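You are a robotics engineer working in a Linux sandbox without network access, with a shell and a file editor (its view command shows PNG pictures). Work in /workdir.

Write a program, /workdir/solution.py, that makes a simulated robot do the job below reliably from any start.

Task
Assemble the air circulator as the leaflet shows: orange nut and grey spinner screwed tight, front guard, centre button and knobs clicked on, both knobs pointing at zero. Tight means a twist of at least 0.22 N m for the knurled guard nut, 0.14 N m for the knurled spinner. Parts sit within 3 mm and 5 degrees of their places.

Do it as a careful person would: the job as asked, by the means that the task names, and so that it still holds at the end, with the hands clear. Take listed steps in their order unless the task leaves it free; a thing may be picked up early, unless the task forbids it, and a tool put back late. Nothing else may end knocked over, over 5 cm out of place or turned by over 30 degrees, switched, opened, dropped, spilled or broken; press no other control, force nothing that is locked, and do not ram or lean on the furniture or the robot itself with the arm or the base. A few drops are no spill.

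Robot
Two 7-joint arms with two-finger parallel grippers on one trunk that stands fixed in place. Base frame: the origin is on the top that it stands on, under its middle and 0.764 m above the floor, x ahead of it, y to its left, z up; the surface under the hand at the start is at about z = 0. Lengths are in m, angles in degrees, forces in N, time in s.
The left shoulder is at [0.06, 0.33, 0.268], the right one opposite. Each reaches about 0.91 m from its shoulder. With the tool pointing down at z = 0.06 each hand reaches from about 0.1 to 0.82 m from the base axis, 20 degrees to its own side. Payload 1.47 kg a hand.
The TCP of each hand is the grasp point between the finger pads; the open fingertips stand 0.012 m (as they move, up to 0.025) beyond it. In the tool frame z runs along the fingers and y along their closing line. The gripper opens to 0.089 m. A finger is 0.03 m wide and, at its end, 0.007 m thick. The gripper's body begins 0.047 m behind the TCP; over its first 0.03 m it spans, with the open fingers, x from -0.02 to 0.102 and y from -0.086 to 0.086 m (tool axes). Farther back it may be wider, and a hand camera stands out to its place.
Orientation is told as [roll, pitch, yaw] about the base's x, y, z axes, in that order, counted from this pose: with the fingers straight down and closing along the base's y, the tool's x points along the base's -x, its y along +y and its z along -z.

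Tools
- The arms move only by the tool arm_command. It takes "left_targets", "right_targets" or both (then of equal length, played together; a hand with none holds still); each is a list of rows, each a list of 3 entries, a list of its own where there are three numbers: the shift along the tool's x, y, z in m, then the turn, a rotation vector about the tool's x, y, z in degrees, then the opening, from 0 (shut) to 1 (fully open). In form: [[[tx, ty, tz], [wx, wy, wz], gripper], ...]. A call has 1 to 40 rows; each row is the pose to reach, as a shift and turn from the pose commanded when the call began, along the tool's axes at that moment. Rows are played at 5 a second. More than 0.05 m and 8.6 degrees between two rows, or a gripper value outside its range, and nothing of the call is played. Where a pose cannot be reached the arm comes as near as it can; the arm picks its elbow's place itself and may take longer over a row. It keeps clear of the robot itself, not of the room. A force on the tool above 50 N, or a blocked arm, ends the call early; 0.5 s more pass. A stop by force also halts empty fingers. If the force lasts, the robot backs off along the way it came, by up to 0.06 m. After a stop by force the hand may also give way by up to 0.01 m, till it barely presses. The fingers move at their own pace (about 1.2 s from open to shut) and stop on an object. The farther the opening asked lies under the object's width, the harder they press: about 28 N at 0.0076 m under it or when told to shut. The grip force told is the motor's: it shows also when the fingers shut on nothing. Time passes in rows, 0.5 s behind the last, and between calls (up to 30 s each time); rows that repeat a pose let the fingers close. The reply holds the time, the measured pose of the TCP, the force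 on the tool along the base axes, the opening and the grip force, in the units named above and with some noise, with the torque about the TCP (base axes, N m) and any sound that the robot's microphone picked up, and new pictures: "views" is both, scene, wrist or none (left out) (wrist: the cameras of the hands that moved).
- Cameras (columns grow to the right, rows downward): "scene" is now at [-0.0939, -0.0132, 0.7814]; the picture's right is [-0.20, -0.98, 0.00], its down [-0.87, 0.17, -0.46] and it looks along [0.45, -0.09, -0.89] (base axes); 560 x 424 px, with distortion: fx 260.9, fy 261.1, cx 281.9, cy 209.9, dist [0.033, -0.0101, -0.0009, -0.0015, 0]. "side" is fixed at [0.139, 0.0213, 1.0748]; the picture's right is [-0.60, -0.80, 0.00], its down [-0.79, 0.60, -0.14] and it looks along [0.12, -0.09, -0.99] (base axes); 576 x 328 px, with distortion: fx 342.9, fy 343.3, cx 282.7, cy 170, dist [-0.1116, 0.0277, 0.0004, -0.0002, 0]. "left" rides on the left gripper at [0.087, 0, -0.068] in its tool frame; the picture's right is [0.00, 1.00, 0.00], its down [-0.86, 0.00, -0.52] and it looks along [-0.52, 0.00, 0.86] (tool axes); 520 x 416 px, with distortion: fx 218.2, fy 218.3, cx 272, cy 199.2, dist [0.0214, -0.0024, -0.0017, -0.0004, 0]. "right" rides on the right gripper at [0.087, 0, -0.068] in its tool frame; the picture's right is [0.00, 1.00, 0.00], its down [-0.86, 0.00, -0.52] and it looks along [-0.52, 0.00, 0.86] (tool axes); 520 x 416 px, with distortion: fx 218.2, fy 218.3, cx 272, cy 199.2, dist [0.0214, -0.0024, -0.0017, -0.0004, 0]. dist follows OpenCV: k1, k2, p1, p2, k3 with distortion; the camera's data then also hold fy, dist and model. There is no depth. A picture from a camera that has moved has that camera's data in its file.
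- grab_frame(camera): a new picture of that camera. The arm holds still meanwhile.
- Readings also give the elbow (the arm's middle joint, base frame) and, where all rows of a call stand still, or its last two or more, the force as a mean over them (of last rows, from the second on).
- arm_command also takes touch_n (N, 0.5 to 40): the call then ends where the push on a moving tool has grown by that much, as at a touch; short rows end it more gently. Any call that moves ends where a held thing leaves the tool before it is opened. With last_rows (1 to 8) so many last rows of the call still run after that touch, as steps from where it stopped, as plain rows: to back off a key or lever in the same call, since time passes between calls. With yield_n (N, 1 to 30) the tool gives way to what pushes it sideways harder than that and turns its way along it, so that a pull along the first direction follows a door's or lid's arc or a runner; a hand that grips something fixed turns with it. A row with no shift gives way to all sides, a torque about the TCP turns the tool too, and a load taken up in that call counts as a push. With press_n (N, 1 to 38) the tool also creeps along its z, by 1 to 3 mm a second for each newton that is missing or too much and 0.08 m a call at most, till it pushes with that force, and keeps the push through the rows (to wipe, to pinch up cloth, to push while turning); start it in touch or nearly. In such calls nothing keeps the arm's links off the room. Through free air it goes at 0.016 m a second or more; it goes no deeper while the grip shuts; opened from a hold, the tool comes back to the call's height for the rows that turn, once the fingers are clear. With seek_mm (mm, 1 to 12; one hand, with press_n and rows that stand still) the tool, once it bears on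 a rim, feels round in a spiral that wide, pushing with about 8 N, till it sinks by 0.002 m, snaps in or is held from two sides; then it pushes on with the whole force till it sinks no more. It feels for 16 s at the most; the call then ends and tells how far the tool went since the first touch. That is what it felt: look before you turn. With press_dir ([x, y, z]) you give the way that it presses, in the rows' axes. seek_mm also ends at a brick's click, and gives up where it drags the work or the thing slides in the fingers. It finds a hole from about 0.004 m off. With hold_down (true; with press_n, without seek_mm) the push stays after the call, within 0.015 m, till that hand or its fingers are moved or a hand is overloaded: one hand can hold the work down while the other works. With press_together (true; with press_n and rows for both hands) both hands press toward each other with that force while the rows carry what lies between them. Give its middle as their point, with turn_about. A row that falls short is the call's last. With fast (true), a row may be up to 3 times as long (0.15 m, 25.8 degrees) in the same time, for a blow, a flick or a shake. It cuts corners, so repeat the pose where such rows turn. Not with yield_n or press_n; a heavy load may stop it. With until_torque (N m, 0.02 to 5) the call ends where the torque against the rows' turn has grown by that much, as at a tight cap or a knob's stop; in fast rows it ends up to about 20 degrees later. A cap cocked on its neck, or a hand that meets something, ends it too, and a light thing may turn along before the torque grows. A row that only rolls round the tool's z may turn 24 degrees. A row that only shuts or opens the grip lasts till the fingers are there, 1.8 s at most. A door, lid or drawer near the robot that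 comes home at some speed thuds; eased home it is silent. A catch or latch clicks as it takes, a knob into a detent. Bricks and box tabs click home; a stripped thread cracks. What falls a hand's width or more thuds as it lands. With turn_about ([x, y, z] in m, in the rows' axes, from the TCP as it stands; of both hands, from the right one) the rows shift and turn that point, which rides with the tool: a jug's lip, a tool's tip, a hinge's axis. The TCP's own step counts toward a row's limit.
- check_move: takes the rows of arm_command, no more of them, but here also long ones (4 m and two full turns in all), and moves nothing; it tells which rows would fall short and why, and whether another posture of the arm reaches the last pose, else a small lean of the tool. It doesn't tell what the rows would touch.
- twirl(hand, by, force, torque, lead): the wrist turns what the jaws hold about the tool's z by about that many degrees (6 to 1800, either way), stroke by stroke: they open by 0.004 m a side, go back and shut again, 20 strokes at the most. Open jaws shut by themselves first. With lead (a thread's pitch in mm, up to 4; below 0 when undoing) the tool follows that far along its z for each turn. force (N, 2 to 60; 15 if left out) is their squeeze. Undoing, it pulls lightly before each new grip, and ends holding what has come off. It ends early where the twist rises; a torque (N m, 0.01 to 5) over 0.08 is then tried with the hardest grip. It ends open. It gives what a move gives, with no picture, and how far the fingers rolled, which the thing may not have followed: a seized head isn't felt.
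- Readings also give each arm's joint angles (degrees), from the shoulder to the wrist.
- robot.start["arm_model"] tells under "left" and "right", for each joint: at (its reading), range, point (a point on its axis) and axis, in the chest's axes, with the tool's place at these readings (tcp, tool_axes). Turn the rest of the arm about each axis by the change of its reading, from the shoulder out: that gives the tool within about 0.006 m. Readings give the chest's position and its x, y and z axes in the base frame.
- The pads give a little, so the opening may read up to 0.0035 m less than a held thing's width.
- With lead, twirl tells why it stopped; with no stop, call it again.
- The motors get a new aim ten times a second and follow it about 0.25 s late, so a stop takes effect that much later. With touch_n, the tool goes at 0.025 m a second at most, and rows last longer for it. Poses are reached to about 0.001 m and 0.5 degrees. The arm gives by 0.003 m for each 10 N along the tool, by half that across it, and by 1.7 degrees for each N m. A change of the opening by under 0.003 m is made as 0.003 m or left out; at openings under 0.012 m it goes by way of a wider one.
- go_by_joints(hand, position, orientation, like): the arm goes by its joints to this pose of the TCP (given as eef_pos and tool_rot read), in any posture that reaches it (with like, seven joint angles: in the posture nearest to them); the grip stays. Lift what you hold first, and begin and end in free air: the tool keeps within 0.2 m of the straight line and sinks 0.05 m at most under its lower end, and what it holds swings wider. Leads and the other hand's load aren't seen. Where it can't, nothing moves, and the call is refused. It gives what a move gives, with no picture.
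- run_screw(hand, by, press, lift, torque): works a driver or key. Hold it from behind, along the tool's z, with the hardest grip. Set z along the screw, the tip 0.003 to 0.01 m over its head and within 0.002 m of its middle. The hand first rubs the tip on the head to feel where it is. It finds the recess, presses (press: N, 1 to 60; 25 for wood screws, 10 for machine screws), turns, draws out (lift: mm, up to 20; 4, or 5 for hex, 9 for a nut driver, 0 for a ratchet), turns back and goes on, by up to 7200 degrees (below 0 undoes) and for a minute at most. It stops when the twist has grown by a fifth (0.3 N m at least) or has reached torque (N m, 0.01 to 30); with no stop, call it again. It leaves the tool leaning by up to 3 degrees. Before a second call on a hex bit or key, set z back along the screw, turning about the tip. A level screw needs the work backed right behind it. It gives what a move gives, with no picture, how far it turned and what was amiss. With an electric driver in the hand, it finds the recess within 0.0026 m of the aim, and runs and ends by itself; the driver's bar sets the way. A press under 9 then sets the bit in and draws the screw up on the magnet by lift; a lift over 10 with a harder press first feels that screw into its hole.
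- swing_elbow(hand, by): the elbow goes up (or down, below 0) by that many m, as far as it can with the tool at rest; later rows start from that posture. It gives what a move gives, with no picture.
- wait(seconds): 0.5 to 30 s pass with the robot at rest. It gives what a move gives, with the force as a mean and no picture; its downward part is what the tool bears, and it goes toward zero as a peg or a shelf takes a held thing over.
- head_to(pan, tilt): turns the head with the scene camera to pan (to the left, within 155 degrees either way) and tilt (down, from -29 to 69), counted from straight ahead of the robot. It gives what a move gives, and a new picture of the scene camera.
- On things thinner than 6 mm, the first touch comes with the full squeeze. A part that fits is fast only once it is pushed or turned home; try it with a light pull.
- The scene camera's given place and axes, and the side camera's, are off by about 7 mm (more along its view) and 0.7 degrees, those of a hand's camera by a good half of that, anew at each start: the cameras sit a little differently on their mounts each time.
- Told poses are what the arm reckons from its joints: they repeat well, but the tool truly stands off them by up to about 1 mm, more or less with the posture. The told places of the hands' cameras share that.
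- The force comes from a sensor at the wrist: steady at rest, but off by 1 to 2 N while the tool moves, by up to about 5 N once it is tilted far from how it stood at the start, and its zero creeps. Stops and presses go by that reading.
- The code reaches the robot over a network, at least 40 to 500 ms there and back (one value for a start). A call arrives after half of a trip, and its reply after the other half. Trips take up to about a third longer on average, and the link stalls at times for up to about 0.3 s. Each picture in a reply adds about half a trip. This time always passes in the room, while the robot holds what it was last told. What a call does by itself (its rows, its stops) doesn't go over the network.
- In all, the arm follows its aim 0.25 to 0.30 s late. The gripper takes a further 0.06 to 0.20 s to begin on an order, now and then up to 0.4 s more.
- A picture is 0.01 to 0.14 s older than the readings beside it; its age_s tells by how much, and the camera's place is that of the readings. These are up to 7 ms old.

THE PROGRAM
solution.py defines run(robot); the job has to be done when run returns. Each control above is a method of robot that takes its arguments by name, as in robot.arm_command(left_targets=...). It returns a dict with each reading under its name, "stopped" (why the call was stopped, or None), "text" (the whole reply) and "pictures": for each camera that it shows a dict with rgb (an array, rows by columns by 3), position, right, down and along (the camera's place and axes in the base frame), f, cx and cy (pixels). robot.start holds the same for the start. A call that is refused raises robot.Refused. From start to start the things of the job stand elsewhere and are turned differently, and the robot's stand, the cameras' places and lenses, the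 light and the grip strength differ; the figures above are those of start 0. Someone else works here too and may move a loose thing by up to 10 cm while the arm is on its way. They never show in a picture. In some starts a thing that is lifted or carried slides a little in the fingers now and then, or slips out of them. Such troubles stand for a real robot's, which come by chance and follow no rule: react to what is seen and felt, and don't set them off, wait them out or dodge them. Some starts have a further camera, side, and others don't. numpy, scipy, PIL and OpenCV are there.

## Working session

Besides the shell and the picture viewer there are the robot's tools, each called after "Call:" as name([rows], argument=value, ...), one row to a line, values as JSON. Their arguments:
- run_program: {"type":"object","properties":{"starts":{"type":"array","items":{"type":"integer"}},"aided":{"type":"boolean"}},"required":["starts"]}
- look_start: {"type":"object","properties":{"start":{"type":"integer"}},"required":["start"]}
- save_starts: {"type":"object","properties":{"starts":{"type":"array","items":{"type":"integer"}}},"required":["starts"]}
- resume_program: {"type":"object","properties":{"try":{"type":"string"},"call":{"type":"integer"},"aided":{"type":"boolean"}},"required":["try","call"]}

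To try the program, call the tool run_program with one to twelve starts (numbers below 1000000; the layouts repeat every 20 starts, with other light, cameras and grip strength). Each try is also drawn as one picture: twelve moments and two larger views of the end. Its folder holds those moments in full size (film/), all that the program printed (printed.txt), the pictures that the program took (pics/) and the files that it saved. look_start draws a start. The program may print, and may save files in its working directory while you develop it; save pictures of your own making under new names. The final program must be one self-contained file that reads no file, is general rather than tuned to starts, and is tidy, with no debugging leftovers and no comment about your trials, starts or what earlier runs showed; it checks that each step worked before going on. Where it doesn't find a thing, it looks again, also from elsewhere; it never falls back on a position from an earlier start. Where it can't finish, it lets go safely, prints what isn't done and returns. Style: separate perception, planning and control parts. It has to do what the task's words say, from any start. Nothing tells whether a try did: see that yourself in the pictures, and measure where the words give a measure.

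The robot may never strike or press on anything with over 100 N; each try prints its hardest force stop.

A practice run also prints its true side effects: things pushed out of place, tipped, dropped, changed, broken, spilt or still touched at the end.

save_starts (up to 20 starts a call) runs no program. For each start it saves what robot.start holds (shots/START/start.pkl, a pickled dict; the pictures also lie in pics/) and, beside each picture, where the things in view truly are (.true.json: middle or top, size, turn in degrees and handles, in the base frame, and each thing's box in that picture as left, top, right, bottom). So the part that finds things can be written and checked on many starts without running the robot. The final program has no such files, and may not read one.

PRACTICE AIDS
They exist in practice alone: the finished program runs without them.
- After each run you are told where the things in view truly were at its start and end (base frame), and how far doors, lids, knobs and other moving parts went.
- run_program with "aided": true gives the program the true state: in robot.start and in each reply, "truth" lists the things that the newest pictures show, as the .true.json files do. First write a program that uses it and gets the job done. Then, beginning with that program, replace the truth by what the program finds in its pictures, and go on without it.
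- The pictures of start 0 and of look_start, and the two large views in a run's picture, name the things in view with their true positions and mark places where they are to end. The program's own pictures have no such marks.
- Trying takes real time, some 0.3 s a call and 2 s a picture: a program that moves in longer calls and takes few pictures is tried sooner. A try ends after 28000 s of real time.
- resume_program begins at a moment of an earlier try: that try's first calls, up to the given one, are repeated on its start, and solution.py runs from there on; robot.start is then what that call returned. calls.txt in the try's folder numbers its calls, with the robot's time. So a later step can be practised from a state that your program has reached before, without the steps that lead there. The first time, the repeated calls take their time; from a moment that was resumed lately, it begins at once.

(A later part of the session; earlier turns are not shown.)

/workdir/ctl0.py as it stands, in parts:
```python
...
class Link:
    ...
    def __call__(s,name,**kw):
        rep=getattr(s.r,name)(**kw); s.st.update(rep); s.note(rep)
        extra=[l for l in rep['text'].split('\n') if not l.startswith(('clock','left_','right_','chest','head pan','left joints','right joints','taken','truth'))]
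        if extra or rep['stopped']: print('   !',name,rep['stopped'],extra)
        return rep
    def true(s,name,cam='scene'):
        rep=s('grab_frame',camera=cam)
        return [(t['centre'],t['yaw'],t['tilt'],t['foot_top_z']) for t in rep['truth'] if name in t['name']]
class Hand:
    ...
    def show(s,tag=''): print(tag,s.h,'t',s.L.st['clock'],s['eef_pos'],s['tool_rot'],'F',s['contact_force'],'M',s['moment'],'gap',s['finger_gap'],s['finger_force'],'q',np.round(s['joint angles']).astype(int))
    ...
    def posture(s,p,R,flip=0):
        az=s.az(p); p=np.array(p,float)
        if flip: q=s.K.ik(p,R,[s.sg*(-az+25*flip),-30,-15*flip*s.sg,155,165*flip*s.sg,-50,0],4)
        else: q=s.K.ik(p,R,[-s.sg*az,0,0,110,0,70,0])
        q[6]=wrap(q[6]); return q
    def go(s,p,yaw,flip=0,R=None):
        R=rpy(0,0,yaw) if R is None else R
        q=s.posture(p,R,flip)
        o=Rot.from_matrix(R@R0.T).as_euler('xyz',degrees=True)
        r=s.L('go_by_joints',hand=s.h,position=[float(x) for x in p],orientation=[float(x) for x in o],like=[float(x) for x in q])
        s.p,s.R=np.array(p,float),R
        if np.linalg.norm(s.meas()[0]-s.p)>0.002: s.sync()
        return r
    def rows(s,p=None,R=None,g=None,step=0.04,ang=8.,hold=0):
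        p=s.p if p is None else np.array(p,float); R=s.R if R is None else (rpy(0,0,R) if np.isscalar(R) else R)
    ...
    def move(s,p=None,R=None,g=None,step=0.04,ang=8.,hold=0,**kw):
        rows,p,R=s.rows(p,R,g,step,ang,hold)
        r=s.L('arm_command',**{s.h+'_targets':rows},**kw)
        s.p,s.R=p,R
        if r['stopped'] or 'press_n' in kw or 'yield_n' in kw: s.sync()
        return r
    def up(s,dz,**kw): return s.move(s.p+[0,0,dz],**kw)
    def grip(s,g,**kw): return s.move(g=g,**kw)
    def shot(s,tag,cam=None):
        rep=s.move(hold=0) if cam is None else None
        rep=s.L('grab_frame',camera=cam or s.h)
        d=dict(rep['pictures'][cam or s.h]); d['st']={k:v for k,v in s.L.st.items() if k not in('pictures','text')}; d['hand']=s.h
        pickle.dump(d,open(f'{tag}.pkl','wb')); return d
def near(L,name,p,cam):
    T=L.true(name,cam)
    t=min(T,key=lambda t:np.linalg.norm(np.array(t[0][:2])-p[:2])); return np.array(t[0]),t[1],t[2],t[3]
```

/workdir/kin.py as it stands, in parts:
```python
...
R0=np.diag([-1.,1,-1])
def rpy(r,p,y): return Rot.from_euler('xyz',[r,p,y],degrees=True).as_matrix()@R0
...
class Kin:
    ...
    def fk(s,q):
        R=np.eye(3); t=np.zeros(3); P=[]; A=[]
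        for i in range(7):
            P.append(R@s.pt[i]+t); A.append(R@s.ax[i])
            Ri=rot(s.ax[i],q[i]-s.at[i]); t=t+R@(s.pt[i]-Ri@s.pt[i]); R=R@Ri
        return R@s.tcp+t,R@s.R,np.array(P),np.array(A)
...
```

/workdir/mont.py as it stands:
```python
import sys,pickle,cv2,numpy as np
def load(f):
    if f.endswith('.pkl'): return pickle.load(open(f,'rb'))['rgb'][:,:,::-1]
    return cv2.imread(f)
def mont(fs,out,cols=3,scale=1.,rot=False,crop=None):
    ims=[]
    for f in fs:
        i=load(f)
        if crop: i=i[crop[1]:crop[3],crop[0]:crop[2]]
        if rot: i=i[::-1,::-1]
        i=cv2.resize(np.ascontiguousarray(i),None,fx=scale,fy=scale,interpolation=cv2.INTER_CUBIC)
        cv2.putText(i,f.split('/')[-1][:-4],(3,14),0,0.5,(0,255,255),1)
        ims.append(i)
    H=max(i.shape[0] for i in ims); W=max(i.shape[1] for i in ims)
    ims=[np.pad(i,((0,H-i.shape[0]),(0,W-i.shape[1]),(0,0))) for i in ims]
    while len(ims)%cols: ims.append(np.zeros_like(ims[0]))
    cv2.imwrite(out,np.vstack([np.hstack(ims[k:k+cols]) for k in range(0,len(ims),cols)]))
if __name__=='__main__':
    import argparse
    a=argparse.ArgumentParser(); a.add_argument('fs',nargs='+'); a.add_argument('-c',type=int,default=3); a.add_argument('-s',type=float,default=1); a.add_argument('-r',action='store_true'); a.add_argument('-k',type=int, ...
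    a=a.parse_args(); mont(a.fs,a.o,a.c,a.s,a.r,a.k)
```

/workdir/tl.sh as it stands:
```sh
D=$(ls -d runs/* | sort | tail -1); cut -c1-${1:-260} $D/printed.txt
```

```bash
cd /workdir; cat > t1.py <<'E'
from ctl0 import *
np.set_printoptions(precision=3,suppress=True,linewidth=200)
d=pickle.load(open('shots/12/start.pkl','rb'))
class R_: start=d
L=Link(R_); l=Hand(L,'left')
def ev(qa,qb):
    P=[l.K.fk(qa+(qb-qa)*t) for t in np.linspace(0,1,21)]
    p=np.array([x[0] for x in P]); a,b=p[0],p[-1]; u=b-a
    t=np.clip((p-a)@u/max(u@u,1e-9),0,1); dev=np.linalg.norm(p-a-t[:,None]*u,axis=1).max()
    tilt=max(np.degrees(np.arccos(-x[1][2,2])) for x in P)
    print(np.round(qa),np.round(qb),'dev %.3f sink %.3f tilt %.0f'%(dev,min(a[2],b[2])-p[:,2].min(),tilt),'minz %.3f'%p[:,2].min(), 'minr %.3f'%np.hypot(p[:,0]-.06,p[:,1]-.33).min())
ev(l.posture([0.205,0.36,0.216],rpy(0,0,-135),1),l.posture([0.203,0.101,0.25],rpy(0,0,-135)))
for z in (0.15,0.2,0.25,0.3):
  for x in (0.25,0.32,0.4):
    for x2 in (x,x+0.1):
      try: print(z,x,x2,end=' ');ev(l.posture([x,0.36,z],rpy(0,0,-135),1),l.posture([x2,0.36,z],rpy(0,0,-135)))
      except Exception as e: print(e)
E
python3 t1.py
```

```text
[  28.  -39.  -22.  150.  165.  -67. -119.] [ 58. -42.   0. 149.  -0.  73. 103.] dev 0.315 sink 0.003 tilt nan minz 0.213 minr 0.148
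0.15 0.25 0.25 [  32.  -23.  -32.  150.  165.  -51. -123.] [ -9. -61.   0. 173.  -0.  67.  36.] dev 0.251 sink 0.003 tilt nan minz 0.147 minr 0.192
0.15 0.25 0.35 [  32.  -23.  -32.  150.  165.  -51. -123.] [ -6. -30.   0. 158.  -0.  52.  39.] dev 0.183 sink 0.003 tilt nan minz 0.147 minr 0.192
0.15 0.32 0.32 [  66.  -13.  -64.  136.  165.  -50. -123.] [ -7. -38.   0. 163.  -0.  55.  38.] dev 0.225 sink 0.005 tilt nan minz 0.145 minr 0.262
0.15 0.32 0.42000000000000004 [  66.  -13.  -64.  136.  165.  -50. -123.] [ -5. -15.   0. 146.  -0.  49.  40.] dev 0.182 sink 0.002 tilt nan minz 0.148 minr 0.262
0.15 0.4 0.4 [ 128.  -15. -126.  119.  165.  -53. -124.] [ -5. -19.   0. 150.   0.  49.  40.] dev 0.235 sink 0.004 tilt nan minz 0.146 minr 0.341
0.15 0.4 0.5 [ 128.  -15. -126.  119.  165.  -53. -124.] [ -4.   0.   0. 130.  -0.  49.  41.] dev 0.234 sink 0.000 tilt nan minz 0.150 minr 0.341
0.2 0.25 0.25 [  33.  -28.  -29.  145.  165.  -61. -121.] [ -9. -62.   0. 166.  -0.  77.  36.] dev 0.287 sink 0.003 tilt nan minz 0.197 minr 0.192
0.2 0.25 0.35 [  33.  -28.  -29.  145.  165.  -61. -121.] [ -6. -35.   0. 153.  -0.  62.  39.] dev 0.223 sink 0.003 tilt nan minz 0.196 minr 0.192
0.2 0.32 0.32 [  56.  -16.  -52.  132.  165.  -59. -123.] [ -7. -42.   0. 157.  -0.  65.  38.] dev 0.264 sink 0.004 tilt nan minz 0.196 minr 0.262
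0.2 0.32 0.42000000000000004 [  56.  -16.  -52.  132.  165.  -59. -123.] [ -5. -19.   0. 141.  -0.  58.  40.] dev 0.216 sink 0.003 tilt nan minz 0.197 minr 0.262
0.2 0.4 0.4 [ 114.  -14. -110.  115.  165.  -61. -124.] [ -5. -23.   0. 144.  -0.  59.  40.] dev 0.262 sink 0.006 tilt nan minz 0.194 minr 0.341
0.2 0.4 0.5 [ 114.  -14. -110.  115.  165.  -61. -124.] [ -4.  -4.   0. 126.  -0.  58.  41.] dev 0.248 sink 0.000 tilt nan minz 0.200 minr 0.341
0.25 0.25 0.25 [  35.  -31.  -28.  138.  165.  -70. -119.] [ -9. -61.   0. 157.  -0.  84.  36.] dev 0.317 sink 0.004 tilt nan minz 0.246 minr 0.192
0.25 0.25 0.35 [  35.  -31.  -28.  138.  165.  -70. -119.] [ -6. -37.   0. 146.  -0.  71.  39.] dev 0.258 sink 0.004 tilt nan minz 0.246 minr 0.192
0.25 0.32 0.32 [  53.  -19.  -47.  126.  165.  -68. -122.] [ -7. -44.   0. 150.  -0.  74.  38.] dev 0.297 sink 0.004 tilt nan minz 0.246 minr 0.262
0.25 0.32 0.42000000000000004 [  53.  -19.  -47.  126.  165.  -68. -122.] [ -5. -22.   0. 135.  -0.  67.  40.] dev 0.249 sink 0.003 tilt nan minz 0.247 minr 0.262
0.25 0.4 0.4 [ 105.  -14.  -99.  109.  165.  -69. -124.] [ -5. -26.   0. 138.  -0.  68.  40.] dev 0.291 sink 0.006 tilt nan minz 0.244 minr 0.341
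0.25 0.4 0.5 [ 105.  -14.  -99.  109.  165.  -69. -124.] [ -4.  -6.   0. 120.  -0.  66.  41.] dev 0.271 sink 0.000 tilt nan minz 0.250 minr 0.341
0.3 0.25 0.25 [  39.  -33.  -28.  131.  165.  -79. -117.] [ -9. -59.   0. 148.  -0.  91.  36.] dev 0.343 sink 0.004 tilt nan minz 0.296 minr 0.192
0.3 0.25 0.35 [  39.  -33.  -28.  131.  165.  -79. -117.] [ -6. -37.   0. 138.  -0.  79.  39.] dev 0.289 sink 0.004 tilt nan minz 0.296 minr 0.192
0.3 0.32 0.32 [  54.  -21.  -45.  119.  165.  -76. -121.] [ -7. -44.   0. 141.  -0.  82.  38.] dev 0.325 sink 0.005 tilt nan minz 0.295 minr 0.262
0.3 0.32 0.42000000000000004 [  54.  -21.  -45.  119.  165.  -76. -121.] [ -5. -23.   0. 128.  -0.  75.  40.] dev 0.281 sink 0.003 tilt nan minz 0.297 minr 0.262
0.3 0.4 0.4 [ 102.  -15.  -94.  102.  165.  -77. -124.] [ -5. -27.   0. 131.  -0.  76.  40.] dev 0.320 sink 0.006 tilt nan minz 0.294 minr 0.341
0.3 0.4 0.5 [ 102.  -15.  -94.  102.  165.  -77. -124.] [ -4.  -7.   0. 113.  -0.  74.  41.] dev 0.299 sink 0.000 tilt nan minz 0.300 minr 0.341/workdir/t1.py:10: RuntimeWarning: invalid value encountered in arccos
  tilt=max(np.degrees(np.arccos(-x[1][2,2])) for x in P)
```

```bash
cd /workdir; python3 - <<'E'
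s=open('ctl0.py').read()
s=s.replace("""        q=s.posture(p,R,flip)
        o=""","""        q=s.posture(p,R,flip)
        q0=np.array(s['joint angles'])
        if q0[5]*q[5]<0:
            for t in (1/3,2/3):
                qm=q0+(q-q0)*t; pm,Rm=s.K.fk(qm)[:2]
                s.L('go_by_joints',hand=s.h,position=[float(x) for x in pm],orientation=[float(x) for x in Rot.from_matrix(Rm@R0.T).as_euler('xyz',degrees=True)],like=[float(x) for x in qm]); s.show('hop')
        o=""")
open('ctl0.py','w').write(s)
E
```

```text
(no output)
```

Call:
run_program(starts=[12], aided=true)

```text
start 12: the program crashed; ended at 20 s after 17 calls; force stops 0; side effects: sf knob0 is still touched; picture: runs/008_start12/film.png
truly, at the start (base frame, m): fan motor stand middle [0.272, 0.07, 0.082], turned -90.0 degrees; rear fan guard middle [0.36, 0.345, 0.032], turned -90.0 degrees; fan rotor middle [0.204, 0.232, 0.022], turned -90.0 degrees; knurled guard nut middle [0.305, -0.055, 0.015], turned -90.0 degrees; knurled spinner middle [0.21, -0.055, 0.019], turned -90.0 degrees; front fan guard middle [0.36, -0.2, 0.038], turned -90.0 degrees; centre button middle [0.205, -0.13, 0.017], turned -90.0 degrees; fan control knob middle [0.205, 0.36, 0.018], turned -90.0 degrees; fan control knob middle [0.205, -0.22, 0.018], turned -90.0 degrees; air circulator leaflet middle [0.585, 0.15, 0.133], turned -90.0 degrees; air circulator kit board middle [0.295, 0.07, 0.005], turned -90.0 degrees; rubber mallet middle [0.31, -0.4, 0.029], turned 6.0 degrees; tape measure middle [0.57, -0.125, 0.033], turned -60.0 degrees; spray bottle trigger middle [0.617, -0.466, 0.225], turned to -0.0 degrees (shut 0.0, open 20.0)
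truly, at the end (base frame, m): fan motor stand middle [0.272, 0.07, 0.082], turned -90.0 degrees; rear fan guard middle [0.36, 0.345, 0.032], turned -90.0 degrees; fan rotor middle [0.204, 0.232, 0.022], turned -90.0 degrees; knurled guard nut middle [0.305, -0.055, 0.015], turned -90.0 degrees; knurled spinner middle [0.21, -0.055, 0.019], turned -90.0 degrees; front fan guard middle [0.36, -0.2, 0.038], turned -90.0 degrees; centre button middle [0.205, -0.13, 0.017], turned -90.0 degrees; fan control knob middle [0.484, 0.293, 0.324], turned -90.0 degrees; fan control knob middle [0.205, -0.22, 0.018], turned -90.0 degrees; right tool box catch middle [0.288, -0.577, 0.132], turned to 0.0 degrees (shut 0.0, open 100.0); tool box lid middle [0.4, -0.687, 0.166], turned to -0.0 degrees (shut 0.0, open 105.0); air circulator leaflet middle [0.585, 0.15, 0.133], turned -90.0 degrees; left tool box catch middle [0.512, -0.577, 0.132], turned to 0.0 degrees (shut 0.0, open 100.0); spray bottle trigger middle [0.617, -0.466, 0.225], turned to -0.0 degrees (shut 0.0, open 20.0); tool box middle [0.4, -0.69, 0.062], turned -180.0 degrees; blue cloth middle [0.45, 0.545, 0.012], its own corners [[0.405, 0.594, 0.003], [0.4, 0.584, 0.009], [0.385, 0.574, 0.009], [0.402, 0.592, 0.021]], 29% lying open
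truly, parts that move: spray bottle trigger turns from 0 (shut) to 20 (open) degrees: -0 at the start, -0 to -0 on the way, -0 at the end; right tool box catch turns from 0 (shut) to 100 (open) degrees: 0 at the start, 0 to 0 on the way, 0 at the end; tool box lid turns from 0 (shut) to 105 (open) degrees: -0 at the start, -0 to -0 on the way, -0 at the end; left tool box catch turns from 0 (shut) to 100 (open) degrees: 0 at the start, 0 to 0 on the way, 0 at the end
hop left t 5.4 [0.4891, 0.0675, 0.4412] [-58.8, 25.6, 42.7] F [-1.1, -0.4, 0.6] M [0.1, -0.05, 0.15] gap 0.0888 0.1 q [  50  -28  -23  131   49   30 -131]
hop left t 7.5 [0.516, 0.3415, 0.3619] [-22.4, 60.5, 148.8] F [-0.2, 0.9, 1.9] M [-0.04, 0.22, -0.13] gap 0.0888 0.0 q [  41  -34  -23  141  104  -20 -122]
(array([0.205, 0.36 , 0.018]), -90.0, 0, [0.009, 0.026])
(array([0.205, 0.36 , 0.018]), -90.0, 0, [0.009, 0.026])
(array([0.205, 0.36 , 0.018]), -90.0, 0, [0.009, 0.026])
(array([0.205, 0.36 , 0.018]), -90.0, 0, [0.009, 0.026])
 left t 14.4 [0.2053, 0.3597, 0.036] [-0.1, 0.2, -135.0] F [0.1, 0.0, 0.1] M [0.0, 0.01, 0.0] gap 0.05 0.1 q [  40  -11  -42  165  162  -25 -120]
grip left t 15.8 [0.2053, 0.3596, 0.0361] [-0.1, 0.2, -135.0] F [0.1, -0.1, 0.2] M [0.01, 0.01, 0.0] gap 0.0268 28.1 q [  40  -11  -42  165  162  -25 -120]
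 left t 17.4 [0.2043, 0.3599, 0.2159] [0.0, 0.1, -135.0] F [0.1, -0.1, -0.2] M [0.01, 0.01, -0.01] gap 0.0268 28.1 q [  32  -40  -24  150  164  -68 -116]
(array([0.204, 0.36 , 0.197]), -90.0, 0, [0.189, 0.206])
hop left t 19.8 [0.4682, 0.2966, 0.3329] [59.1, 18.7, -112.3] F [-0.3, 0.7, 0.9] M [-0.03, 0.09, -0.09] gap 0.0268 28.1 q [ 41 -41 -16 150 108 -21 -41]
Traceback (most recent call last):
  File "solution.py", line 19, in run
    l.go([0.203,0.101,0.25],yaw); l.show(); l.shot('k1')
    ~~~~^^^^^^^^^^^^^^^^^^^^^^^^
  File "/workdir/ctl0.py", line 45, in go
    s.L('go_by_joints',hand=s.h,position=[float(x) for x in pm],orientation=[float(x) for x in Rot.from_matrix(Rm@R0.T).as_euler('xyz',degrees=True)],like=[float(x) for x in qm]); s.show('hop')
    ~~~^^^^^^^^^^^^^^^^^^^^^^^^^^^^^^^^^^^^^^^^^^^^^^^^^^^^^^^^^^^^^^^^^^^^^^^^^^^^^^^^^^^^^^^^^^^^^^^^^^^^^^^^^^^^^^^^^^^^^^^^^^^^^^^^^^^^^^^^^^^^^^^^^^^^^^^^^^^^^^^^^^^^^^^^^^^
  File "/workdir/ctl0.py", line 15, in __call__
    rep=getattr(s.r,name)(**kw); s.st.update(rep); s.note(rep)
Refused: it found no way there; nothing moved
```

```bash
cd /workdir; tail -5 runs/008_start12/calls.txt; cp solution.py e1.py; cat > solution.py <<'E'
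import sys,os
sys.path.insert(0,'/workdir')
from ctl0 import *
def run(robot):
    print(robot.start.keys())
    S=pickle.load(open('/workdir/shots/12/start.pkl','rb'))
    L=Link(robot); l=Hand(L,'left',S); r=Hand(L,'right',S)
    def goq(s,qm):
        pm,Rm=s.K.fk(qm)[:2]
        try:
            s.L('go_by_joints',hand=s.h,position=[float(x) for x in pm],orientation=[float(x) for x in Rot.from_matrix(Rm@R0.T).as_euler('xyz',degrees=True)],like=[float(x) for x in qm]); s.show('hop')
        except robot.Refused as e: print('refused',np.round(qm),e)
    q0=np.array(l['joint angles']); q=l.posture([0.203,0.101,0.25],rpy(0,0,-135))
    for t in np.arange(1,7)/6: goq(l,q0+(q-q0)*t)
    q0=np.array(l['joint angles']); q=l.posture([0.205,0.36,0.25],rpy(0,0,-135),1)
    for t in np.arange(1,5)/4: goq(l,q0+(q-q0)*t)
    q0=np.array(l['joint angles']); q=l.posture([0.32,0.36,0.2],rpy(0,0,-135),0)
    for t in np.arange(1,4)/3: goq(l,q0+(q-q0)*t)
E
```

```text
12 14.4 s arm_command
13 15.8 s arm_command
14 17.4 s arm_command
15 17.4 s grab_frame
16 19.8 s go_by_joints
```

Call:
resume_program(try="008_start12", call=15, aided=true)

```text
start 12: the program ran to its end; ended at 28 s after 13 calls; force stops 0; side effects: sf knob0 is still touched; picture: runs/009_start12/film.png
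truly, at the start (base frame, m): fan motor stand middle [0.272, 0.07, 0.082], turned -90.0 degrees; rear fan guard middle [0.36, 0.345, 0.032], turned -90.0 degrees; fan rotor middle [0.204, 0.232, 0.022], turned -90.0 degrees; knurled guard nut middle [0.305, -0.055, 0.015], turned -90.0 degrees; knurled spinner middle [0.21, -0.055, 0.019], turned -90.0 degrees; front fan guard middle [0.36, -0.2, 0.038], turned -90.0 degrees; centre button middle [0.205, -0.13, 0.017], turned -90.0 degrees; fan control knob middle [0.205, 0.36, 0.018], turned -90.0 degrees; fan control knob middle [0.205, -0.22, 0.018], turned -90.0 degrees; air circulator leaflet middle [0.585, 0.15, 0.133], turned -90.0 degrees; air circulator kit board middle [0.295, 0.07, 0.005], turned -90.0 degrees; rubber mallet middle [0.31, -0.4, 0.029], turned 6.0 degrees; tape measure middle [0.57, -0.125, 0.033], turned -60.0 degrees; spray bottle trigger middle [0.617, -0.466, 0.225], turned to -0.0 degrees (shut 0.0, open 20.0)
truly, at the end (base frame, m): fan motor stand middle [0.272, 0.07, 0.082], turned -90.0 degrees; rear fan guard middle [0.36, 0.345, 0.032], turned -90.0 degrees; fan rotor middle [0.204, 0.232, 0.022], turned -90.0 degrees; knurled guard nut middle [0.305, -0.055, 0.015], turned -90.0 degrees; knurled spinner middle [0.21, -0.055, 0.019], turned -90.0 degrees; front fan guard middle [0.36, -0.2, 0.038], turned -90.0 degrees; centre button middle [0.205, -0.13, 0.017], turned -90.0 degrees; fan control knob middle [0.451, 0.467, 0.33], turned -75.0 degrees; fan control knob middle [0.205, -0.22, 0.018], turned -90.0 degrees; right tool box catch middle [0.288, -0.577, 0.132], turned to 0.0 degrees (shut 0.0, open 100.0); tool box lid middle [0.4, -0.687, 0.166], turned to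 -0.0 degrees (shut 0.0, open 105.0); blue cloth middle [0.45, 0.545, 0.012], its own corners [[0.405, 0.594, 0.003], [0.4, 0.584, 0.009], [0.385, 0.574, 0.009], [0.402, 0.592, 0.021]], 29% lying open; left tool box catch middle [0.512, -0.577, 0.132], turned to 0.0 degrees (shut 0.0, open 100.0); teal cloth middle [0.585, 0.539, 0.021], its own corners [[0.615, 0.556, 0.003], [0.65, 0.476, 0.013], [0.544, 0.42, 0.005], [0.551, 0.637, 0.007]], 30% lying open; spray bottle trigger middle [0.617, -0.466, 0.225], turned to -0.0 degrees (shut 0.0, open 20.0); tool box middle [0.4, -0.69, 0.062], turned -180.0 degrees
truly, parts that move: spray bottle trigger turns from 0 (shut) to 20 (open) degrees: -0 at the start, -0 to -0 on the way, -0 at the end; right tool box catch turns from 0 (shut) to 100 (open) degrees: 0 at the start, 0 to 0 on the way, 0 at the end; tool box lid turns from 0 (shut) to 105 (open) degrees: -0 at the start, -0 to -0 on the way, -0 at the end; left tool box catch turns from 0 (shut) to 100 (open) degrees: 0 at the start, 0 to 0 on the way, 0 at the end
dict_keys(['stopped', 'text', 'clock', 'left_eef_pos', 'left_tool_rot', 'left_contact_force', 'left_moment', 'left_finger_gap', 'left_finger_force', 'left_joint angles', 'left_elbow', 'right_eef_pos', 'right_tool_rot', 'right_contact_force', 'right_moment', 'right_finger_gap', 'right_finger_force', 'right_joint angles', 'right_elbow', 'chest position', 'chest axes', 'head pan, tilt', 'taken', 'truth', 'pictures', 'arm_model'])
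hop left t 19.0 [0.3582, 0.3832, 0.2423] [26.3, 23.5, -116.5] F [0.2, 0.7, 0.7] M [-0.11, 0.08, -0.07] gap 0.0268 27.9 q [ 37 -40 -20 150 135 -45 -78]
hop left t 20.7 [0.4687, 0.2966, 0.3329] [59.2, 18.5, -112.2] F [-0.4, 0.8, 1.2] M [-0.02, 0.13, -0.1] gap 0.0268 27.6 q [ 41 -41 -16 150 107 -21 -41]
refused [ 45. -41. -12. 150.  82.   3.  -6.] it found no way there; nothing moved
refused [ 49. -41.  -8. 149.  54.  26.  30.] it found no way there; nothing moved
refused [ 54. -42.  -4. 149.  27.  50.  67.] it found no way there; nothing moved
refused [ 58. -42.   0. 149.  -0.  73. 103.] it found no way there; nothing moved
hop left t 22.0 [0.4255, 0.3581, 0.2952] [45.3, 24.2, -109.1] F [0.0, 0.6, 0.9] M [-0.06, 0.1, -0.09] gap 0.0268 28.4 q [ 39 -41 -18 149 121 -35 -59]
hop left t 23.1 [0.3586, 0.3891, 0.2611] [26.6, 24.6, -114.7] F [-0.2, 0.6, 1.0] M [-0.1, 0.05, -0.06] gap 0.0268 27.9 q [ 37 -41 -20 148 135 -48 -78]
hop left t 24.3 [0.2804, 0.3872, 0.2423] [9.2, 16.1, -124.7] F [0.2, 0.3, 0.3] M [-0.05, 0.03, -0.01] gap 0.0268 27.5 q [ 35 -41 -22 147 150 -61 -96]
hop left t 25.6 [0.2044, 0.36, 0.2502] [0.1, 0.2, -135.0] F [0.0, 0.1, -0.5] M [-0.03, -0.01, -0.02] gap 0.0268 28.2 q [  33  -42  -23  146  164  -74 -115]
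hop left t 27.5 [0.4363, 0.4627, 0.3385] [50.4, 37.8, -101.3] F [-0.3, 1.5, 1.0] M [-0.15, 0.11, -0.2] gap 0.0268 28.2 q [ 21 -42 -16 149 109 -28 -64]
refused [  7. -42.  -8. 153.  55.  19. -13.] it found no way there; nothing moved
refused [ -7. -42.   0. 157.  -0.  65.  38.] it found no way there; nothing moved
```

```bash
cd /workdir; cat >> ctl0.py <<'E'
def pick(L,h,name,p,yaw,z,g,flip=0,off=(0,0),lift=0.18):
    off=np.array(off)
    h.go([p[0]+off[0],p[1]+off[1],0.24],yaw,flip=flip)
    for zz in (z+0.10,z+0.035,z+0.03):
        t=near(L,name,np.array(p),h.h); p=t[0]
        h.move([*(p[:2]+off),zz],g=g,hold=1)
    t=near(L,name,np.array(p),h.h); print(t)
    h.move([*(p[:2]+off),z],step=0.01); h.show('down')
    h.grip(0); h.show('grip'); h.up(lift); h.show('up')
    t2=near(L,name,np.array(p),h.h); print(t2)
    return t2[1]
E
cat > solution.py <<'E'
import sys,os
sys.path.insert(0,'/workdir')
from ctl0 import *
def run(robot):
    L=Link(robot); l=Hand(L,'left'); r=Hand(L,'right')
    r.go([0.3,-0.55,0.40],140)
    ky=pick(L,l,'knob',[0.205,0.36],-135,0.036,0.05,1)
    yaw=-135+(-90-ky)
    l.move([0.203,0.101,0.2],yaw); l.show(); l.shot('k1')
    l.move([0.203,0.101,0.08]); l.show(); l.shot('k2'); print(L.true('knob'))
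    l.up(-0.025,touch_n=3,step=0.002); l.show('touch'); print(L.true('knob'))
    l.move(hold=5,press_n=30,seek_mm=4); l.show('seek'); l.shot('k3'); print(L.true('knob'))
    l.grip(0.045); l.up(0.05); l.shot('k4'); print(L.true('knob'))
    l.up(0.15); l.go([0.3,0.55,0.4],-140)
    ky=pick(L,r,'knob',[0.205,-0.22],135,0.036,0.05,-1)
    yaw=135+(-90-ky)-30
    r.move([0.203,0.039,0.2],yaw); r.show()
    r.move([0.203,0.039,0.08]); r.show(); r.shot('k5'); print(L.true('knob'))
    r.up(-0.025,touch_n=3,step=0.002); r.show('touch'); print(L.true('knob'))
    r.move(hold=5,press_n=30,seek_mm=4); r.show('seek'); r.shot('k6'); print(L.true('knob'))
    r.move(R=yaw+30,ang=3,until_torque=0.15); r.show('turn'); print(L.true('knob'))
    r.grip(0.045); r.up(0.05); r.shot('k7'); print(L.true('knob'))
E
```

```text
(no output)
```

Call:
run_program(starts=[12], aided=true)

```text
start 12: the program ran to its end; ended at 78 s after 69 calls; force stops 0; side effects: none; picture: runs/010_start12/film.png
truly, at the start (base frame, m): fan motor stand middle [0.272, 0.07, 0.082], turned -90.0 degrees; rear fan guard middle [0.36, 0.345, 0.032], turned -90.0 degrees; fan rotor middle [0.204, 0.232, 0.022], turned -90.0 degrees; knurled guard nut middle [0.305, -0.055, 0.015], turned -90.0 degrees; knurled spinner middle [0.21, -0.055, 0.019], turned -90.0 degrees; front fan guard middle [0.36, -0.2, 0.038], turned -90.0 degrees; centre button middle [0.205, -0.13, 0.017], turned -90.0 degrees; fan control knob middle [0.205, 0.36, 0.018], turned -90.0 degrees; fan control knob middle [0.205, -0.22, 0.018], turned -90.0 degrees; air circulator leaflet middle [0.585, 0.15, 0.133], turned -90.0 degrees; air circulator kit board middle [0.295, 0.07, 0.005], turned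 -90.0 degrees; rubber mallet middle [0.31, -0.4, 0.029], turned 6.0 degrees; tape measure middle [0.57, -0.125, 0.033], turned -60.0 degrees; spray bottle trigger middle [0.617, -0.466, 0.225], turned to -0.0 degrees (shut 0.0, open 20.0)
truly, at the end (base frame, m): fan motor stand middle [0.271, 0.07, 0.082], turned -90.0 degrees; rear fan guard middle [0.36, 0.345, 0.032], turned -90.0 degrees; fan rotor middle [0.204, 0.232, 0.022], turned -90.0 degrees; knurled guard nut middle [0.305, -0.055, 0.015], turned -90.0 degrees; knurled spinner middle [0.21, -0.055, 0.019], turned -90.0 degrees; front fan guard middle [0.36, -0.2, 0.038], turned -90.0 degrees; centre button middle [0.205, -0.13, 0.017], turned -90.0 degrees; fan control knob middle [0.203, 0.101, 0.046], turned -90.0 degrees; fan control knob middle [0.192, -0.007, 0.018], turned -105.0 degrees; air circulator kit board middle [0.295, 0.07, 0.005], turned -90.0 degrees; white side panel middle [0.401, 0.807, 0.107], turned -77.0 degrees; blue cloth middle [0.45, 0.545, 0.012], its own corners [[0.405, 0.594, 0.003], [0.4, 0.584, 0.009], [0.385, 0.574, 0.009], [0.402, 0.592, 0.021]], 29% lying open; tape measure middle [0.57, -0.125, 0.033], turned -60.0 degrees; air circulator leaflet middle [0.585, 0.15, 0.133], turned -90.0 degrees
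truly, parts that move: spray bottle trigger turns from 0 (shut) to 20 (open) degrees: -0 at the start, -0 to -0 on the way, -0 at the end; right tool box catch turns from 0 (shut) to 100 (open) degrees: 0 at the start, 0 to 0 on the way, 0 at the end; tool box lid turns from 0 (shut) to 105 (open) degrees: -0 at the start, -0 to -0 on the way, -0 at the end; left tool box catch turns from 0 (shut) to 100 (open) degrees: 0 at the start, 0 to 0 on the way, 0 at the end
.1, 135.0] F [0.0, -0.4, 0.5] M [0.09, 0.01, 0.0] gap 0.0268 27.8 q [ 85  -2 -46 157 176 -25 -93]
up right t 53.0 [0.2048, -0.2207, 0.2163] [0.2, 0.1, 135.0] F [0.0, -0.1, -0.1] M [0.01, 0.0, 0.0] gap 0.0268 28.7 q [ 84 -33 -30 145 163 -66 -70]
(array([ 0.205, -0.221,  0.198]), -90.0, 0, [0.189, 0.206])
   ! arm_command None ['right hand out of reach, approached as far as the arm can: row 6 (row 6: joint 1 at its end (1 is at the shoulder); short by 0.023 m and 3.0 degrees)']
 right t 55.5 [0.2033, -0.021, 0.2034] [-0.1, -0.1, 111.9] F [-0.1, -0.3, 0.2] M [0.06, -0.01, 0.0] gap 0.0268 27.7 q [175 -28 -90 117 149 -66 -13]
   ! arm_command None ['right hand out of reach, approached as far as the arm can: row 1 (row 1: joint 1 at its end (1 is at the shoulder); short by 0.033 m and 0.0 degrees)']
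 right t 56.3 [0.2043, -0.0199, 0.197] [-0.3, -0.5, 111.9] F [0.1, -0.1, -0.1] M [0.02, 0.01, 0.0] gap 0.0268 27.9 q [175 -30 -90 118 147 -66 -12]
[([0.203, 0.101, 0.046], -90.0, 0, [0.038, 0.055]), ([0.204, -0.02, 0.179], -113.0, 1, [0.17, 0.187])]
   ! arm_command None ['right hand out of reach, approached as far as the arm can: row 5 (row 5: joint 1 at its end (1 is at the shoulder); short by 0.004 m and 1.0 degrees)']
touch right t 58.8 [0.2049, -0.0194, 0.1905] [-0.8, -0.8, 111.4] F [0.0, -0.2, 0.1] M [0.04, 0.0, 0.01] gap 0.0268 28.0 q [175 -36 -86 120 140 -68  -4]
[([0.203, 0.101, 0.046], -90.0, 0, [0.038, 0.055]), ([0.205, -0.019, 0.172], -114.0, 1, [0.163, 0.181])]
   ! arm_command None ['right hand out of reach, approached as far as the arm can: row 3, 4, 5, 6 (row 3: joint 1 at its end (1 is at the shoulder); short by 0.0 m and 0.0 degrees)']
seek right t 71.5 [0.2062, -0.0185, 0.185] [-0.9, -1.3, 111.3] F [0.0, -0.2, -0.1] M [0.03, 0.0, 0.01] gap 0.0268 28.1 q [175 -36 -86 120 140 -66  -4]
[([0.203, 0.101, 0.046], -90.0, 0, [0.038, 0.055]), ([0.204, -0.02, 0.165], -114.0, 1, [0.156, 0.174])]
   ! arm_command None ['right hand out of reach, approached as far as the arm can: row 2 (row 2: joint 1 at its end (1 is at the shoulder); short by 0.002 m and 3.0 degrees)']
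turn right t 75.0 [0.207, -0.018, 0.1857] [-1.0, -1.3, 114.1] F [-0.2, 0.0, 0.2] M [0.01, -0.03, 0.0] gap 0.0268 27.3 q [175 -35 -87 120 141 -66  -8]
[([0.203, 0.101, 0.046], -90.0, 0, [0.038, 0.055]), ([0.207, -0.017, 0.167], -111.0, 2, [0.158, 0.176])]
   ! arm_command None ['heard: thud']
[([0.203, 0.101, 0.046], -90.0, 0, [0.038, 0.055]), ([0.192, -0.007, 0.018], -105.0, 0, [0.009, 0.026])]
```

```bash
cd /workdir; sh tl.sh 230 | head -26
```

```text
hop left t 5.4 [0.4927, 0.068, 0.4559] [-60.9, 25.5, 42.6] F [-1.3, -0.3, 0.6] M [0.08, -0.05, 0.16] gap 0.0888 0.1 q [  51  -28  -23  130   50   28 -132]
hop left t 7.2 [0.5165, 0.3451, 0.3811] [-22.5, 61.7, 149.9] F [0.0, 0.7, 1.3] M [-0.03, 0.2, -0.09] gap 0.0888 0.1 q [  42  -35  -24  138  108  -22 -125]
(array([0.205, 0.36 , 0.018]), -90.0, 0, [0.009, 0.026])
down left t 14.2 [0.205, 0.3598, 0.0356] [0.0, 0.0, -135.0] F [0.0, -0.2, 0.2] M [0.02, 0.0, 0.01] gap 0.05 0.1 q [  41  -11  -43  165  162  -25 -120]
grip left t 15.6 [0.205, 0.3597, 0.0357] [0.1, 0.0, -135.0] F [-0.1, -0.1, 0.2] M [0.01, -0.03, 0.0] gap 0.0268 28.1 q [  41  -11  -43  165  162  -25 -120]
up left t 17.3 [0.2044, 0.3597, 0.2163] [0.0, 0.0, -135.0] F [0.1, -0.5, -0.5] M [0.07, 0.01, -0.01] gap 0.0268 27.7 q [  34  -40  -25  150  163  -68 -114]
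(array([0.205, 0.36 , 0.198]), -90.0, 0, [0.19, 0.207])
 left t 19.4 [0.2029, 0.1008, 0.2005] [0.0, 0.1, -134.9] F [-0.3, -0.1, -0.1] M [0.0, -0.05, -0.01] gap 0.0268 28.5 q [ 88  -8 -27 130 176 -58 -71]
 left t 21.9 [0.2028, 0.1008, 0.0795] [0.2, 0.1, -135.0] F [0.0, -0.6, 0.0] M [0.08, 0.0, 0.0] gap 0.0268 28.2 q [ 172  -14 -106  140  157  -39  -50]
[([0.202, 0.101, 0.062], -90.0, 0, [0.053, 0.07]), ([0.205, -0.22, 0.018], -90.0, 0, [0.009, 0.026])]
   ! arm_command stopped in row 7 (left hand): the force on the tool changed by as much as was asked; the commanded pose now lies on the row's line, as far along as the tool got ["stopped in row 7 (left hand): the force on the too
touch left t 24.7 [0.203, 0.1009, 0.0713] [0.1, 0.1, -135.0] F [0.1, 0.3, -0.4] M [-0.01, -0.02, 0.0] gap 0.0268 27.8 q [ 172  -19 -102  141  149  -39  -42]
[([0.203, 0.101, 0.053], -90.0, 0, [0.044, 0.061]), ([0.205, -0.22, 0.018], -90.0, 0, [0.009, 0.026])]
   ! arm_command stopped in row 6 (left hand): it sank and bears again, or is held from two sides; the commanded pose is now the measured one ['the left tool went since the first touch: [0.0, 0.0003, -0.009]', 'heard: snap', 'stop
seek left t 27.6 [0.203, 0.1009, 0.0619] [0.0, 0.1, -135.0] F [0.1, 0.5, 1.2] M [-0.04, -0.04, 0.01] gap 0.0268 28.1 q [ 174  -22 -103  141  145  -39  -37]
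[([0.203, 0.101, 0.046], -90.0, 0, [0.037, 0.054]), ([0.205, -0.22, 0.018], -90.0, 0, [0.009, 0.026])]
[([0.203, 0.101, 0.046], -90.0, 0, [0.038, 0.055]), ([0.205, -0.22, 0.018], -90.0, 0, [0.009, 0.026])]
hop left t 35.0 [0.5643, 0.1535, 0.4668] [73.0, 2.8, -120.0] F [-0.7, 0.1, 1.2] M [0.07, 0.09, 0.04] gap 0.0452 0.1 q [ 81 -29 -40 121 102 -20 -30]
hop left t 37.0 [0.5609, 0.3017, 0.5693] [66.5, 37.2, -139.5] F [-0.9, 0.1, 1.1] M [0.08, 0.06, 0.06] gap 0.0452 0.0 q [ 18 -28 -19 118  52  38 -16]
hop right t 40.9 [0.5498, -0.3496, 0.5293] [-58.2, 42.5, 140.1] F [-0.1, 0.0, 0.2] M [-0.01, 0.0, -0.01] gap 0.0888 0.1 q [  0 -29 -10 123  54  39 -25]
hop right t 42.7 [0.5393, -0.2887, 0.4304] [-68.8, 22.3, 110.6] F [0.1, 0.1, 0.4] M [-0.01, 0.06, 0.01] gap 0.0888 0.0 q [ 40 -31 -18 133 107 -15 -46]
(array([ 0.205, -0.22 ,  0.018]), -90.0, 0, [0.009, 0.026])
down right t 49.7 [0.2051, -0.2199, 0.0362] [0.1, 0.1, 135.0] F [0.2, -0.5, 0.3] M [0.08, 0.02, 0.01] gap 0.05 0.1 q [ 85  -2 -46 157 176 -25 -93]
grip right t 51.5 [0.2051, -0.22, 0.0364] [0.1, 0.1, 135.0] F [0.0, -0.4, 0.5] M [0.09, 0.01, 0.0] gap 0.0268 27.8 q [ 85  -2 -46 157 176 -25 -93]
up right t 53.0 [0.2048, -0.2207, 0.2163] [0.2, 0.1, 135.0] F [0.0, -0.1, -0.1] M [0.01, 0.0, 0.0] gap 0.0268 28.7 q [ 84 -33 -30 145 163 -66 -70]
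(array([ 0.205, -0.221,  0.198]), -90.0, 0, [0.189, 0.206])
```

```bash
cd /workdir; python3 - <<'E'
s=open('ctl0.py').read()
s=s.replace("if extra or rep['stopped']: print('   !',name,rep['stopped'],extra)","if extra or rep['stopped']: print('   !',name,[e.replace('the commanded pose','cp')[:150] for e in extra])")
open('ctl0.py','w').write(s)
E
cat > solution.py <<'E'
import sys,os
sys.path.insert(0,'/workdir')
from ctl0 import *
def run(robot):
    L=Link(robot); l=Hand(L,'left'); r=Hand(L,'right')
    l.go([0.35,0.5,0.40],-150)
    S=np.array([0.3605,0.0418])
    ky=pick(L,r,'knob',[0.253,-0.248],-160,0.038,0.05,0)
    yaw=-160+(-90-ky)+25
    r.move([0.2535,0.011,0.2],yaw); r.show()
    r.move([0.2535,0.011,0.08]); r.show(); r.shot('k5'); print(L.true('knob'))
    r.up(-0.025,touch_n=3,step=0.002); r.show('touch'); print(L.true('knob'))
    r.move(hold=5,press_n=30,seek_mm=4); r.show('seek'); r.shot('k6'); print(L.true('knob'))
    r.move(R=yaw-25,ang=3,until_torque=0.15); r.show('turn'); print(L.true('knob'))
    r.grip(0.045); r.up(0.05); r.shot('k7'); print(L.true('knob'))
    r.up(0.15); r.go([0.35,-0.4,0.35],180)
    pick(L,l,'rear fan',[0.412,0.316],180,0.068,0.03,0,off=(0,0.081),lift=0.16); l.shot('g0'); l.shot('g0s','scene')
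    t=near(L,'rear fan',np.array([0.412,0.316]),'left'); print(t); off=l.p-t[0]
    l.move([S[0]+off[0],S[1]+off[1],l.p[2]]); l.show(); l.shot('g1')
    l.move([S[0]+off[0],S[1]+off[1],0.18],touch_n=3); l.show(); l.shot('g2'); print(near(L,'rear fan',S,'left'))
    l.up(-0.035,touch_n=3,step=0.003); l.show(); l.shot('g3'); print(near(L,'rear fan',S,'left'))
    l.grip(0.03); l.up(0.06); l.shot('g4');  print(near(L,'rear fan',S,'left'))
    l.go([0.35,0.5,0.40],-150)
E
```

```text
(no output)
```

Call:
run_program(starts=[5], aided=true)

```text
start 5: the program ran to its end; ended at 66 s after 66 calls; force stops 0; side effects: none; picture: runs/011_start5/film.png
truly, at the start (base frame, m): fan motor stand middle [0.322, 0.042, 0.082], turned -90.0 degrees; rear fan guard middle [0.412, 0.316, 0.032], turned -90.0 degrees; fan rotor middle [0.256, 0.204, 0.022], turned -90.0 degrees; knurled guard nut middle [0.354, -0.084, 0.015], turned -90.0 degrees; knurled spinner middle [0.259, -0.083, 0.019], turned -90.0 degrees; front fan guard middle [0.408, -0.229, 0.038], turned -90.0 degrees; centre button middle [0.254, -0.158, 0.017], turned -90.0 degrees; fan control knob middle [0.257, 0.332, 0.018], turned -90.0 degrees; fan control knob middle [0.253, -0.248, 0.018], turned -90.0 degrees; air circulator kit board middle [0.345, 0.041, 0.005], turned -90.0 degrees; air circulator leaflet middle [0.637, 0.103, 0.133], turned -91.0 degrees; rubber mallet middle [0.36, -0.45, 0.029], turned 6.0 degrees; tape measure middle [0.62, -0.175, 0.033], turned -60.0 degrees; spray bottle trigger middle [0.667, -0.516, 0.225], turned to -0.0 degrees (shut 0.0, open 20.0); right tool box catch middle [0.338, -0.627, 0.132], turned to 0.0 degrees (shut 0.0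, open 100.0); sponge middle [0.68, -0.38, 0.016]
truly, at the end (base frame, m): fan motor stand middle [0.322, 0.042, 0.082], turned -91.0 degrees; rear fan guard middle [0.361, 0.041, 0.122], turned -91.0 degrees; fan rotor middle [0.256, 0.204, 0.022], turned -90.0 degrees; knurled guard nut middle [0.354, -0.084, 0.015], turned -90.0 degrees; knurled spinner middle [0.259, -0.083, 0.019], turned -90.0 degrees; front fan guard middle [0.408, -0.229, 0.038], turned -90.0 degrees; centre button middle [0.254, -0.158, 0.017], turned -90.0 degrees; fan control knob middle [0.257, 0.332, 0.018], turned -90.0 degrees; fan control knob middle [0.253, 0.011, 0.047], turned -89.0 degrees; right tool box catch middle [0.338, -0.627, 0.132], turned to 0.0 degrees (shut 0.0, open 100.0); rubber mallet middle [0.36, -0.45, 0.029], turned 6.0 degrees; spray bottle trigger middle [0.667, -0.516, 0.225], turned to -0.0 degrees (shut 0.0, open 20.0); left tool box catch middle [0.562, -0.627, 0.132], turned to 0.0 degrees (shut 0.0, open 100.0); tool box lid middle [0.45, -0.737, 0.166], turned to -0.0 degrees (shut 0.0, open 105.0); white side panel middle [0.452, 0.757, 0.107], turned -77.0 degrees; blue cloth middle [0.5, 0.495, 0.012], its own corners [[0.455, 0.544, 0.003], [0.451, 0.534, 0.009], [0.435, 0.524, 0.009], [0.453, 0.542, 0.021]], 29% lying open
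truly, parts that move: spray bottle trigger turns from 0 (shut) to 20 (open) degrees: -0 at the start, -0 to -0 on the way, -0 at the end; right tool box catch turns from 0 (shut) to 100 (open) degrees: 0 at the start, 0 to 0 on the way, 0 at the end; left tool box catch turns from 0 (shut) to 100 (open) degrees: 0 at the start, 0 to 0 on the way, 0 at the end; tool box lid turns from 0 (shut) to 105 (open) degrees: -0 at the start, -0 to -0 on the way, -0 at the end
 [0.0, -0.7, 0.1] M [0.07, 0.03, 0.01] gap 0.0263 28.1 q [153 -32 -93 141 -47  48  57]
[([0.257, 0.332, 0.018], -90.0, 0, [0.009, 0.026]), ([0.254, 0.011, 0.053], -65.0, 0, [0.045, 0.062])]
   ! arm_command ['the right tool went since the first touch: [-0.0003, -0.0011, -0.0064]', 'stopped in row 6 (right hand): it sank and bears again, or is held from two sides; cp is now the measured one']
seek right t 25.9 [0.2528, 0.0102, 0.0667] [0.0, 0.4, -141.8] F [-0.6, -1.5, 4.2] M [0.03, -0.04, 0.0] gap 0.0263 28.0 q [154 -32 -95 142 -48  46  57]
[([0.257, 0.332, 0.018], -90.0, 0, [0.009, 0.026]), ([0.253, 0.011, 0.047], -65.0, 0, [0.039, 0.056])]
   ! arm_command ['stopped in row 9 (right hand): the torque grew by the amount asked; cp is now the measured one']
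turn right t 29.8 [0.2523, 0.0108, 0.0668] [0.4, 0.3, -165.2] F [-0.2, 0.2, 0.0] M [-0.02, -0.03, 0.02] gap 0.0263 28.1 q [156 -26 -97 142 -41  42  76]
[([0.257, 0.332, 0.018], -90.0, 0, [0.009, 0.026]), ([0.253, 0.011, 0.047], -89.0, 0, [0.039, 0.056])]
[([0.257, 0.332, 0.018], -90.0, 0, [0.009, 0.026]), ([0.253, 0.011, 0.047], -89.0, 0, [0.039, 0.056])]
(array([0.412, 0.316, 0.032]), -90.0, 0, [0.009, 0.055])
down left t 44.6 [0.4118, 0.3972, 0.068] [0.2, -0.2, 180.0] F [0.2, 0.1, -0.1] M [-0.01, 0.04, 0.0] gap 0.03 0.2 q [-10  -3   0 151   0  32 -11]
grip left t 46.0 [0.4117, 0.3971, 0.0678] [0.1, -0.2, 180.0] F [0.4, 0.2, 0.0] M [-0.01, 0.08, 0.0] gap 0.0053 26.4 q [-10  -3   0 151   0  32 -11]
up left t 47.4 [0.4115, 0.3969, 0.228] [0.0, 0.0, -180.0] F [0.1, 0.0, -0.6] M [0.04, 0.01, 0.0] gap 0.0053 26.7 q [-10 -22  -1 138   0  63 -11]
(array([0.412, 0.316, 0.192]), -91.0, 0, [0.169, 0.216])
(array([0.412, 0.317, 0.192]), -91.0, 0, [0.168, 0.216])
 left t 51.5 [0.3608, 0.1225, 0.2282] [0.0, 0.1, -180.0] F [0.4, -0.2, -0.7] M [0.07, 0.06, 0.0] gap 0.0053 27.2 q [  6 -22  26 137  11  64  25]
 left t 55.7 [0.3603, 0.1221, 0.18] [-0.1, 0.0, 180.0] F [0.4, -0.1, -0.2] M [0.06, 0.06, 0.01] gap 0.0053 26.7 q [  6 -19  28 142  11  55  26]
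(array([0.361, 0.041, 0.144]), -91.0, 0, [0.12, 0.168])
   ! arm_command ["stopped in row 10 (left hand): the force on the tool changed by as much as was asked; cp now lies on the row's line, as far along as the tool got"]
 left t 59.3 [0.3607, 0.122, 0.1571] [0.0, 0.1, 180.0] F [0.5, 0.1, -0.6] M [0.03, 0.08, 0.0] gap 0.0053 26.8 q [  5 -16  29 144  10  51  27]
(array([0.361, 0.041, 0.122]), -91.0, 0, [0.099, 0.146])
(array([0.361, 0.041, 0.122]), -91.0, 0, [0.099, 0.145])
```

```bash
cd /workdir; sh tl.sh 200 | head -12; D=runs/011_start5; python3 mont.py $D/{k5,k6,k7,g0,g1,g2,g3,g4,g0s}.pkl -c 3 -s 1.1
```

```text
(array([ 0.196, -0.211,  0.018]), -83.0, 0, [0.009, 0.026])
down right t 13.5 [0.1958, -0.2112, 0.0378] [-0.1, 0.0, -159.8] F [-0.3, 0.2, 0.0] M [-0.02, -0.07, 0.02] gap 0.0501 0.0 q [ 83 -71 -74 181 -74  71  63]
grip right t 15.1 [0.1958, -0.2111, 0.0379] [-0.1, 0.1, -159.8] F [-0.3, 0.4, -0.1] M [-0.04, -0.04, 0.02] gap 0.0263 28.1 q [ 82 -71 -74 181 -74  71  63]
up right t 16.8 [0.1957, -0.2115, 0.2184] [-0.1, 0.1, -159.9] F [0.1, 0.1, -0.3] M [0.0, -0.01, 0.01] gap 0.0263 27.7 q [ 94 -82 -33 161 -33  98  64]
(array([ 0.196, -0.211,  0.198]), -83.0, 0, [0.19, 0.207])
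 right t 18.7 [0.2539, 0.0114, 0.2] [0.3, 0.1, -142.2] F [0.2, -0.2, 0.1] M [0.02, 0.02, 0.0] gap 0.0263 28.1 q [137 -38 -67 133 -38  70  54]
 right t 20.1 [0.2534, 0.0106, 0.0796] [0.2, 0.1, -142.2] F [0.1, -0.2, -0.8] M [0.04, 0.01, 0.02] gap 0.0263 27.8 q [152 -33 -92 141 -46  49  57]
[([0.257, 0.332, 0.018], -90.0, 0, [0.009, 0.026]), ([0.254, 0.011, 0.059], -65.0, 0, [0.051, 0.068])]
   ! arm_command ["stopped in row 5 (right hand): the force on the tool changed by as much as was asked; cp now lies on the row's line, as far along as the tool got"]
touch right t 22.8 [0.2535, 0.0107, 0.0734] [0.3, 0.1, -142.2] F [0.0, -0.7, 0.1] M [0.07, 0.03, 0.01] gap 0.0263 28.1 q [153 -32 -93 141 -47  48  57]
[([0.257, 0.332, 0.018], -90.0, 0, [0.009, 0.026]), ([0.254, 0.011, 0.053], -65.0, 0, [0.045, 0.062])]
   ! arm_command ['the right tool went since the first touch: [-0.0003, -0.0011, -0.0064]', 'stopped in row 6 (right hand): it sank and bears again, or is held from two sides; cp is now the measured o
```

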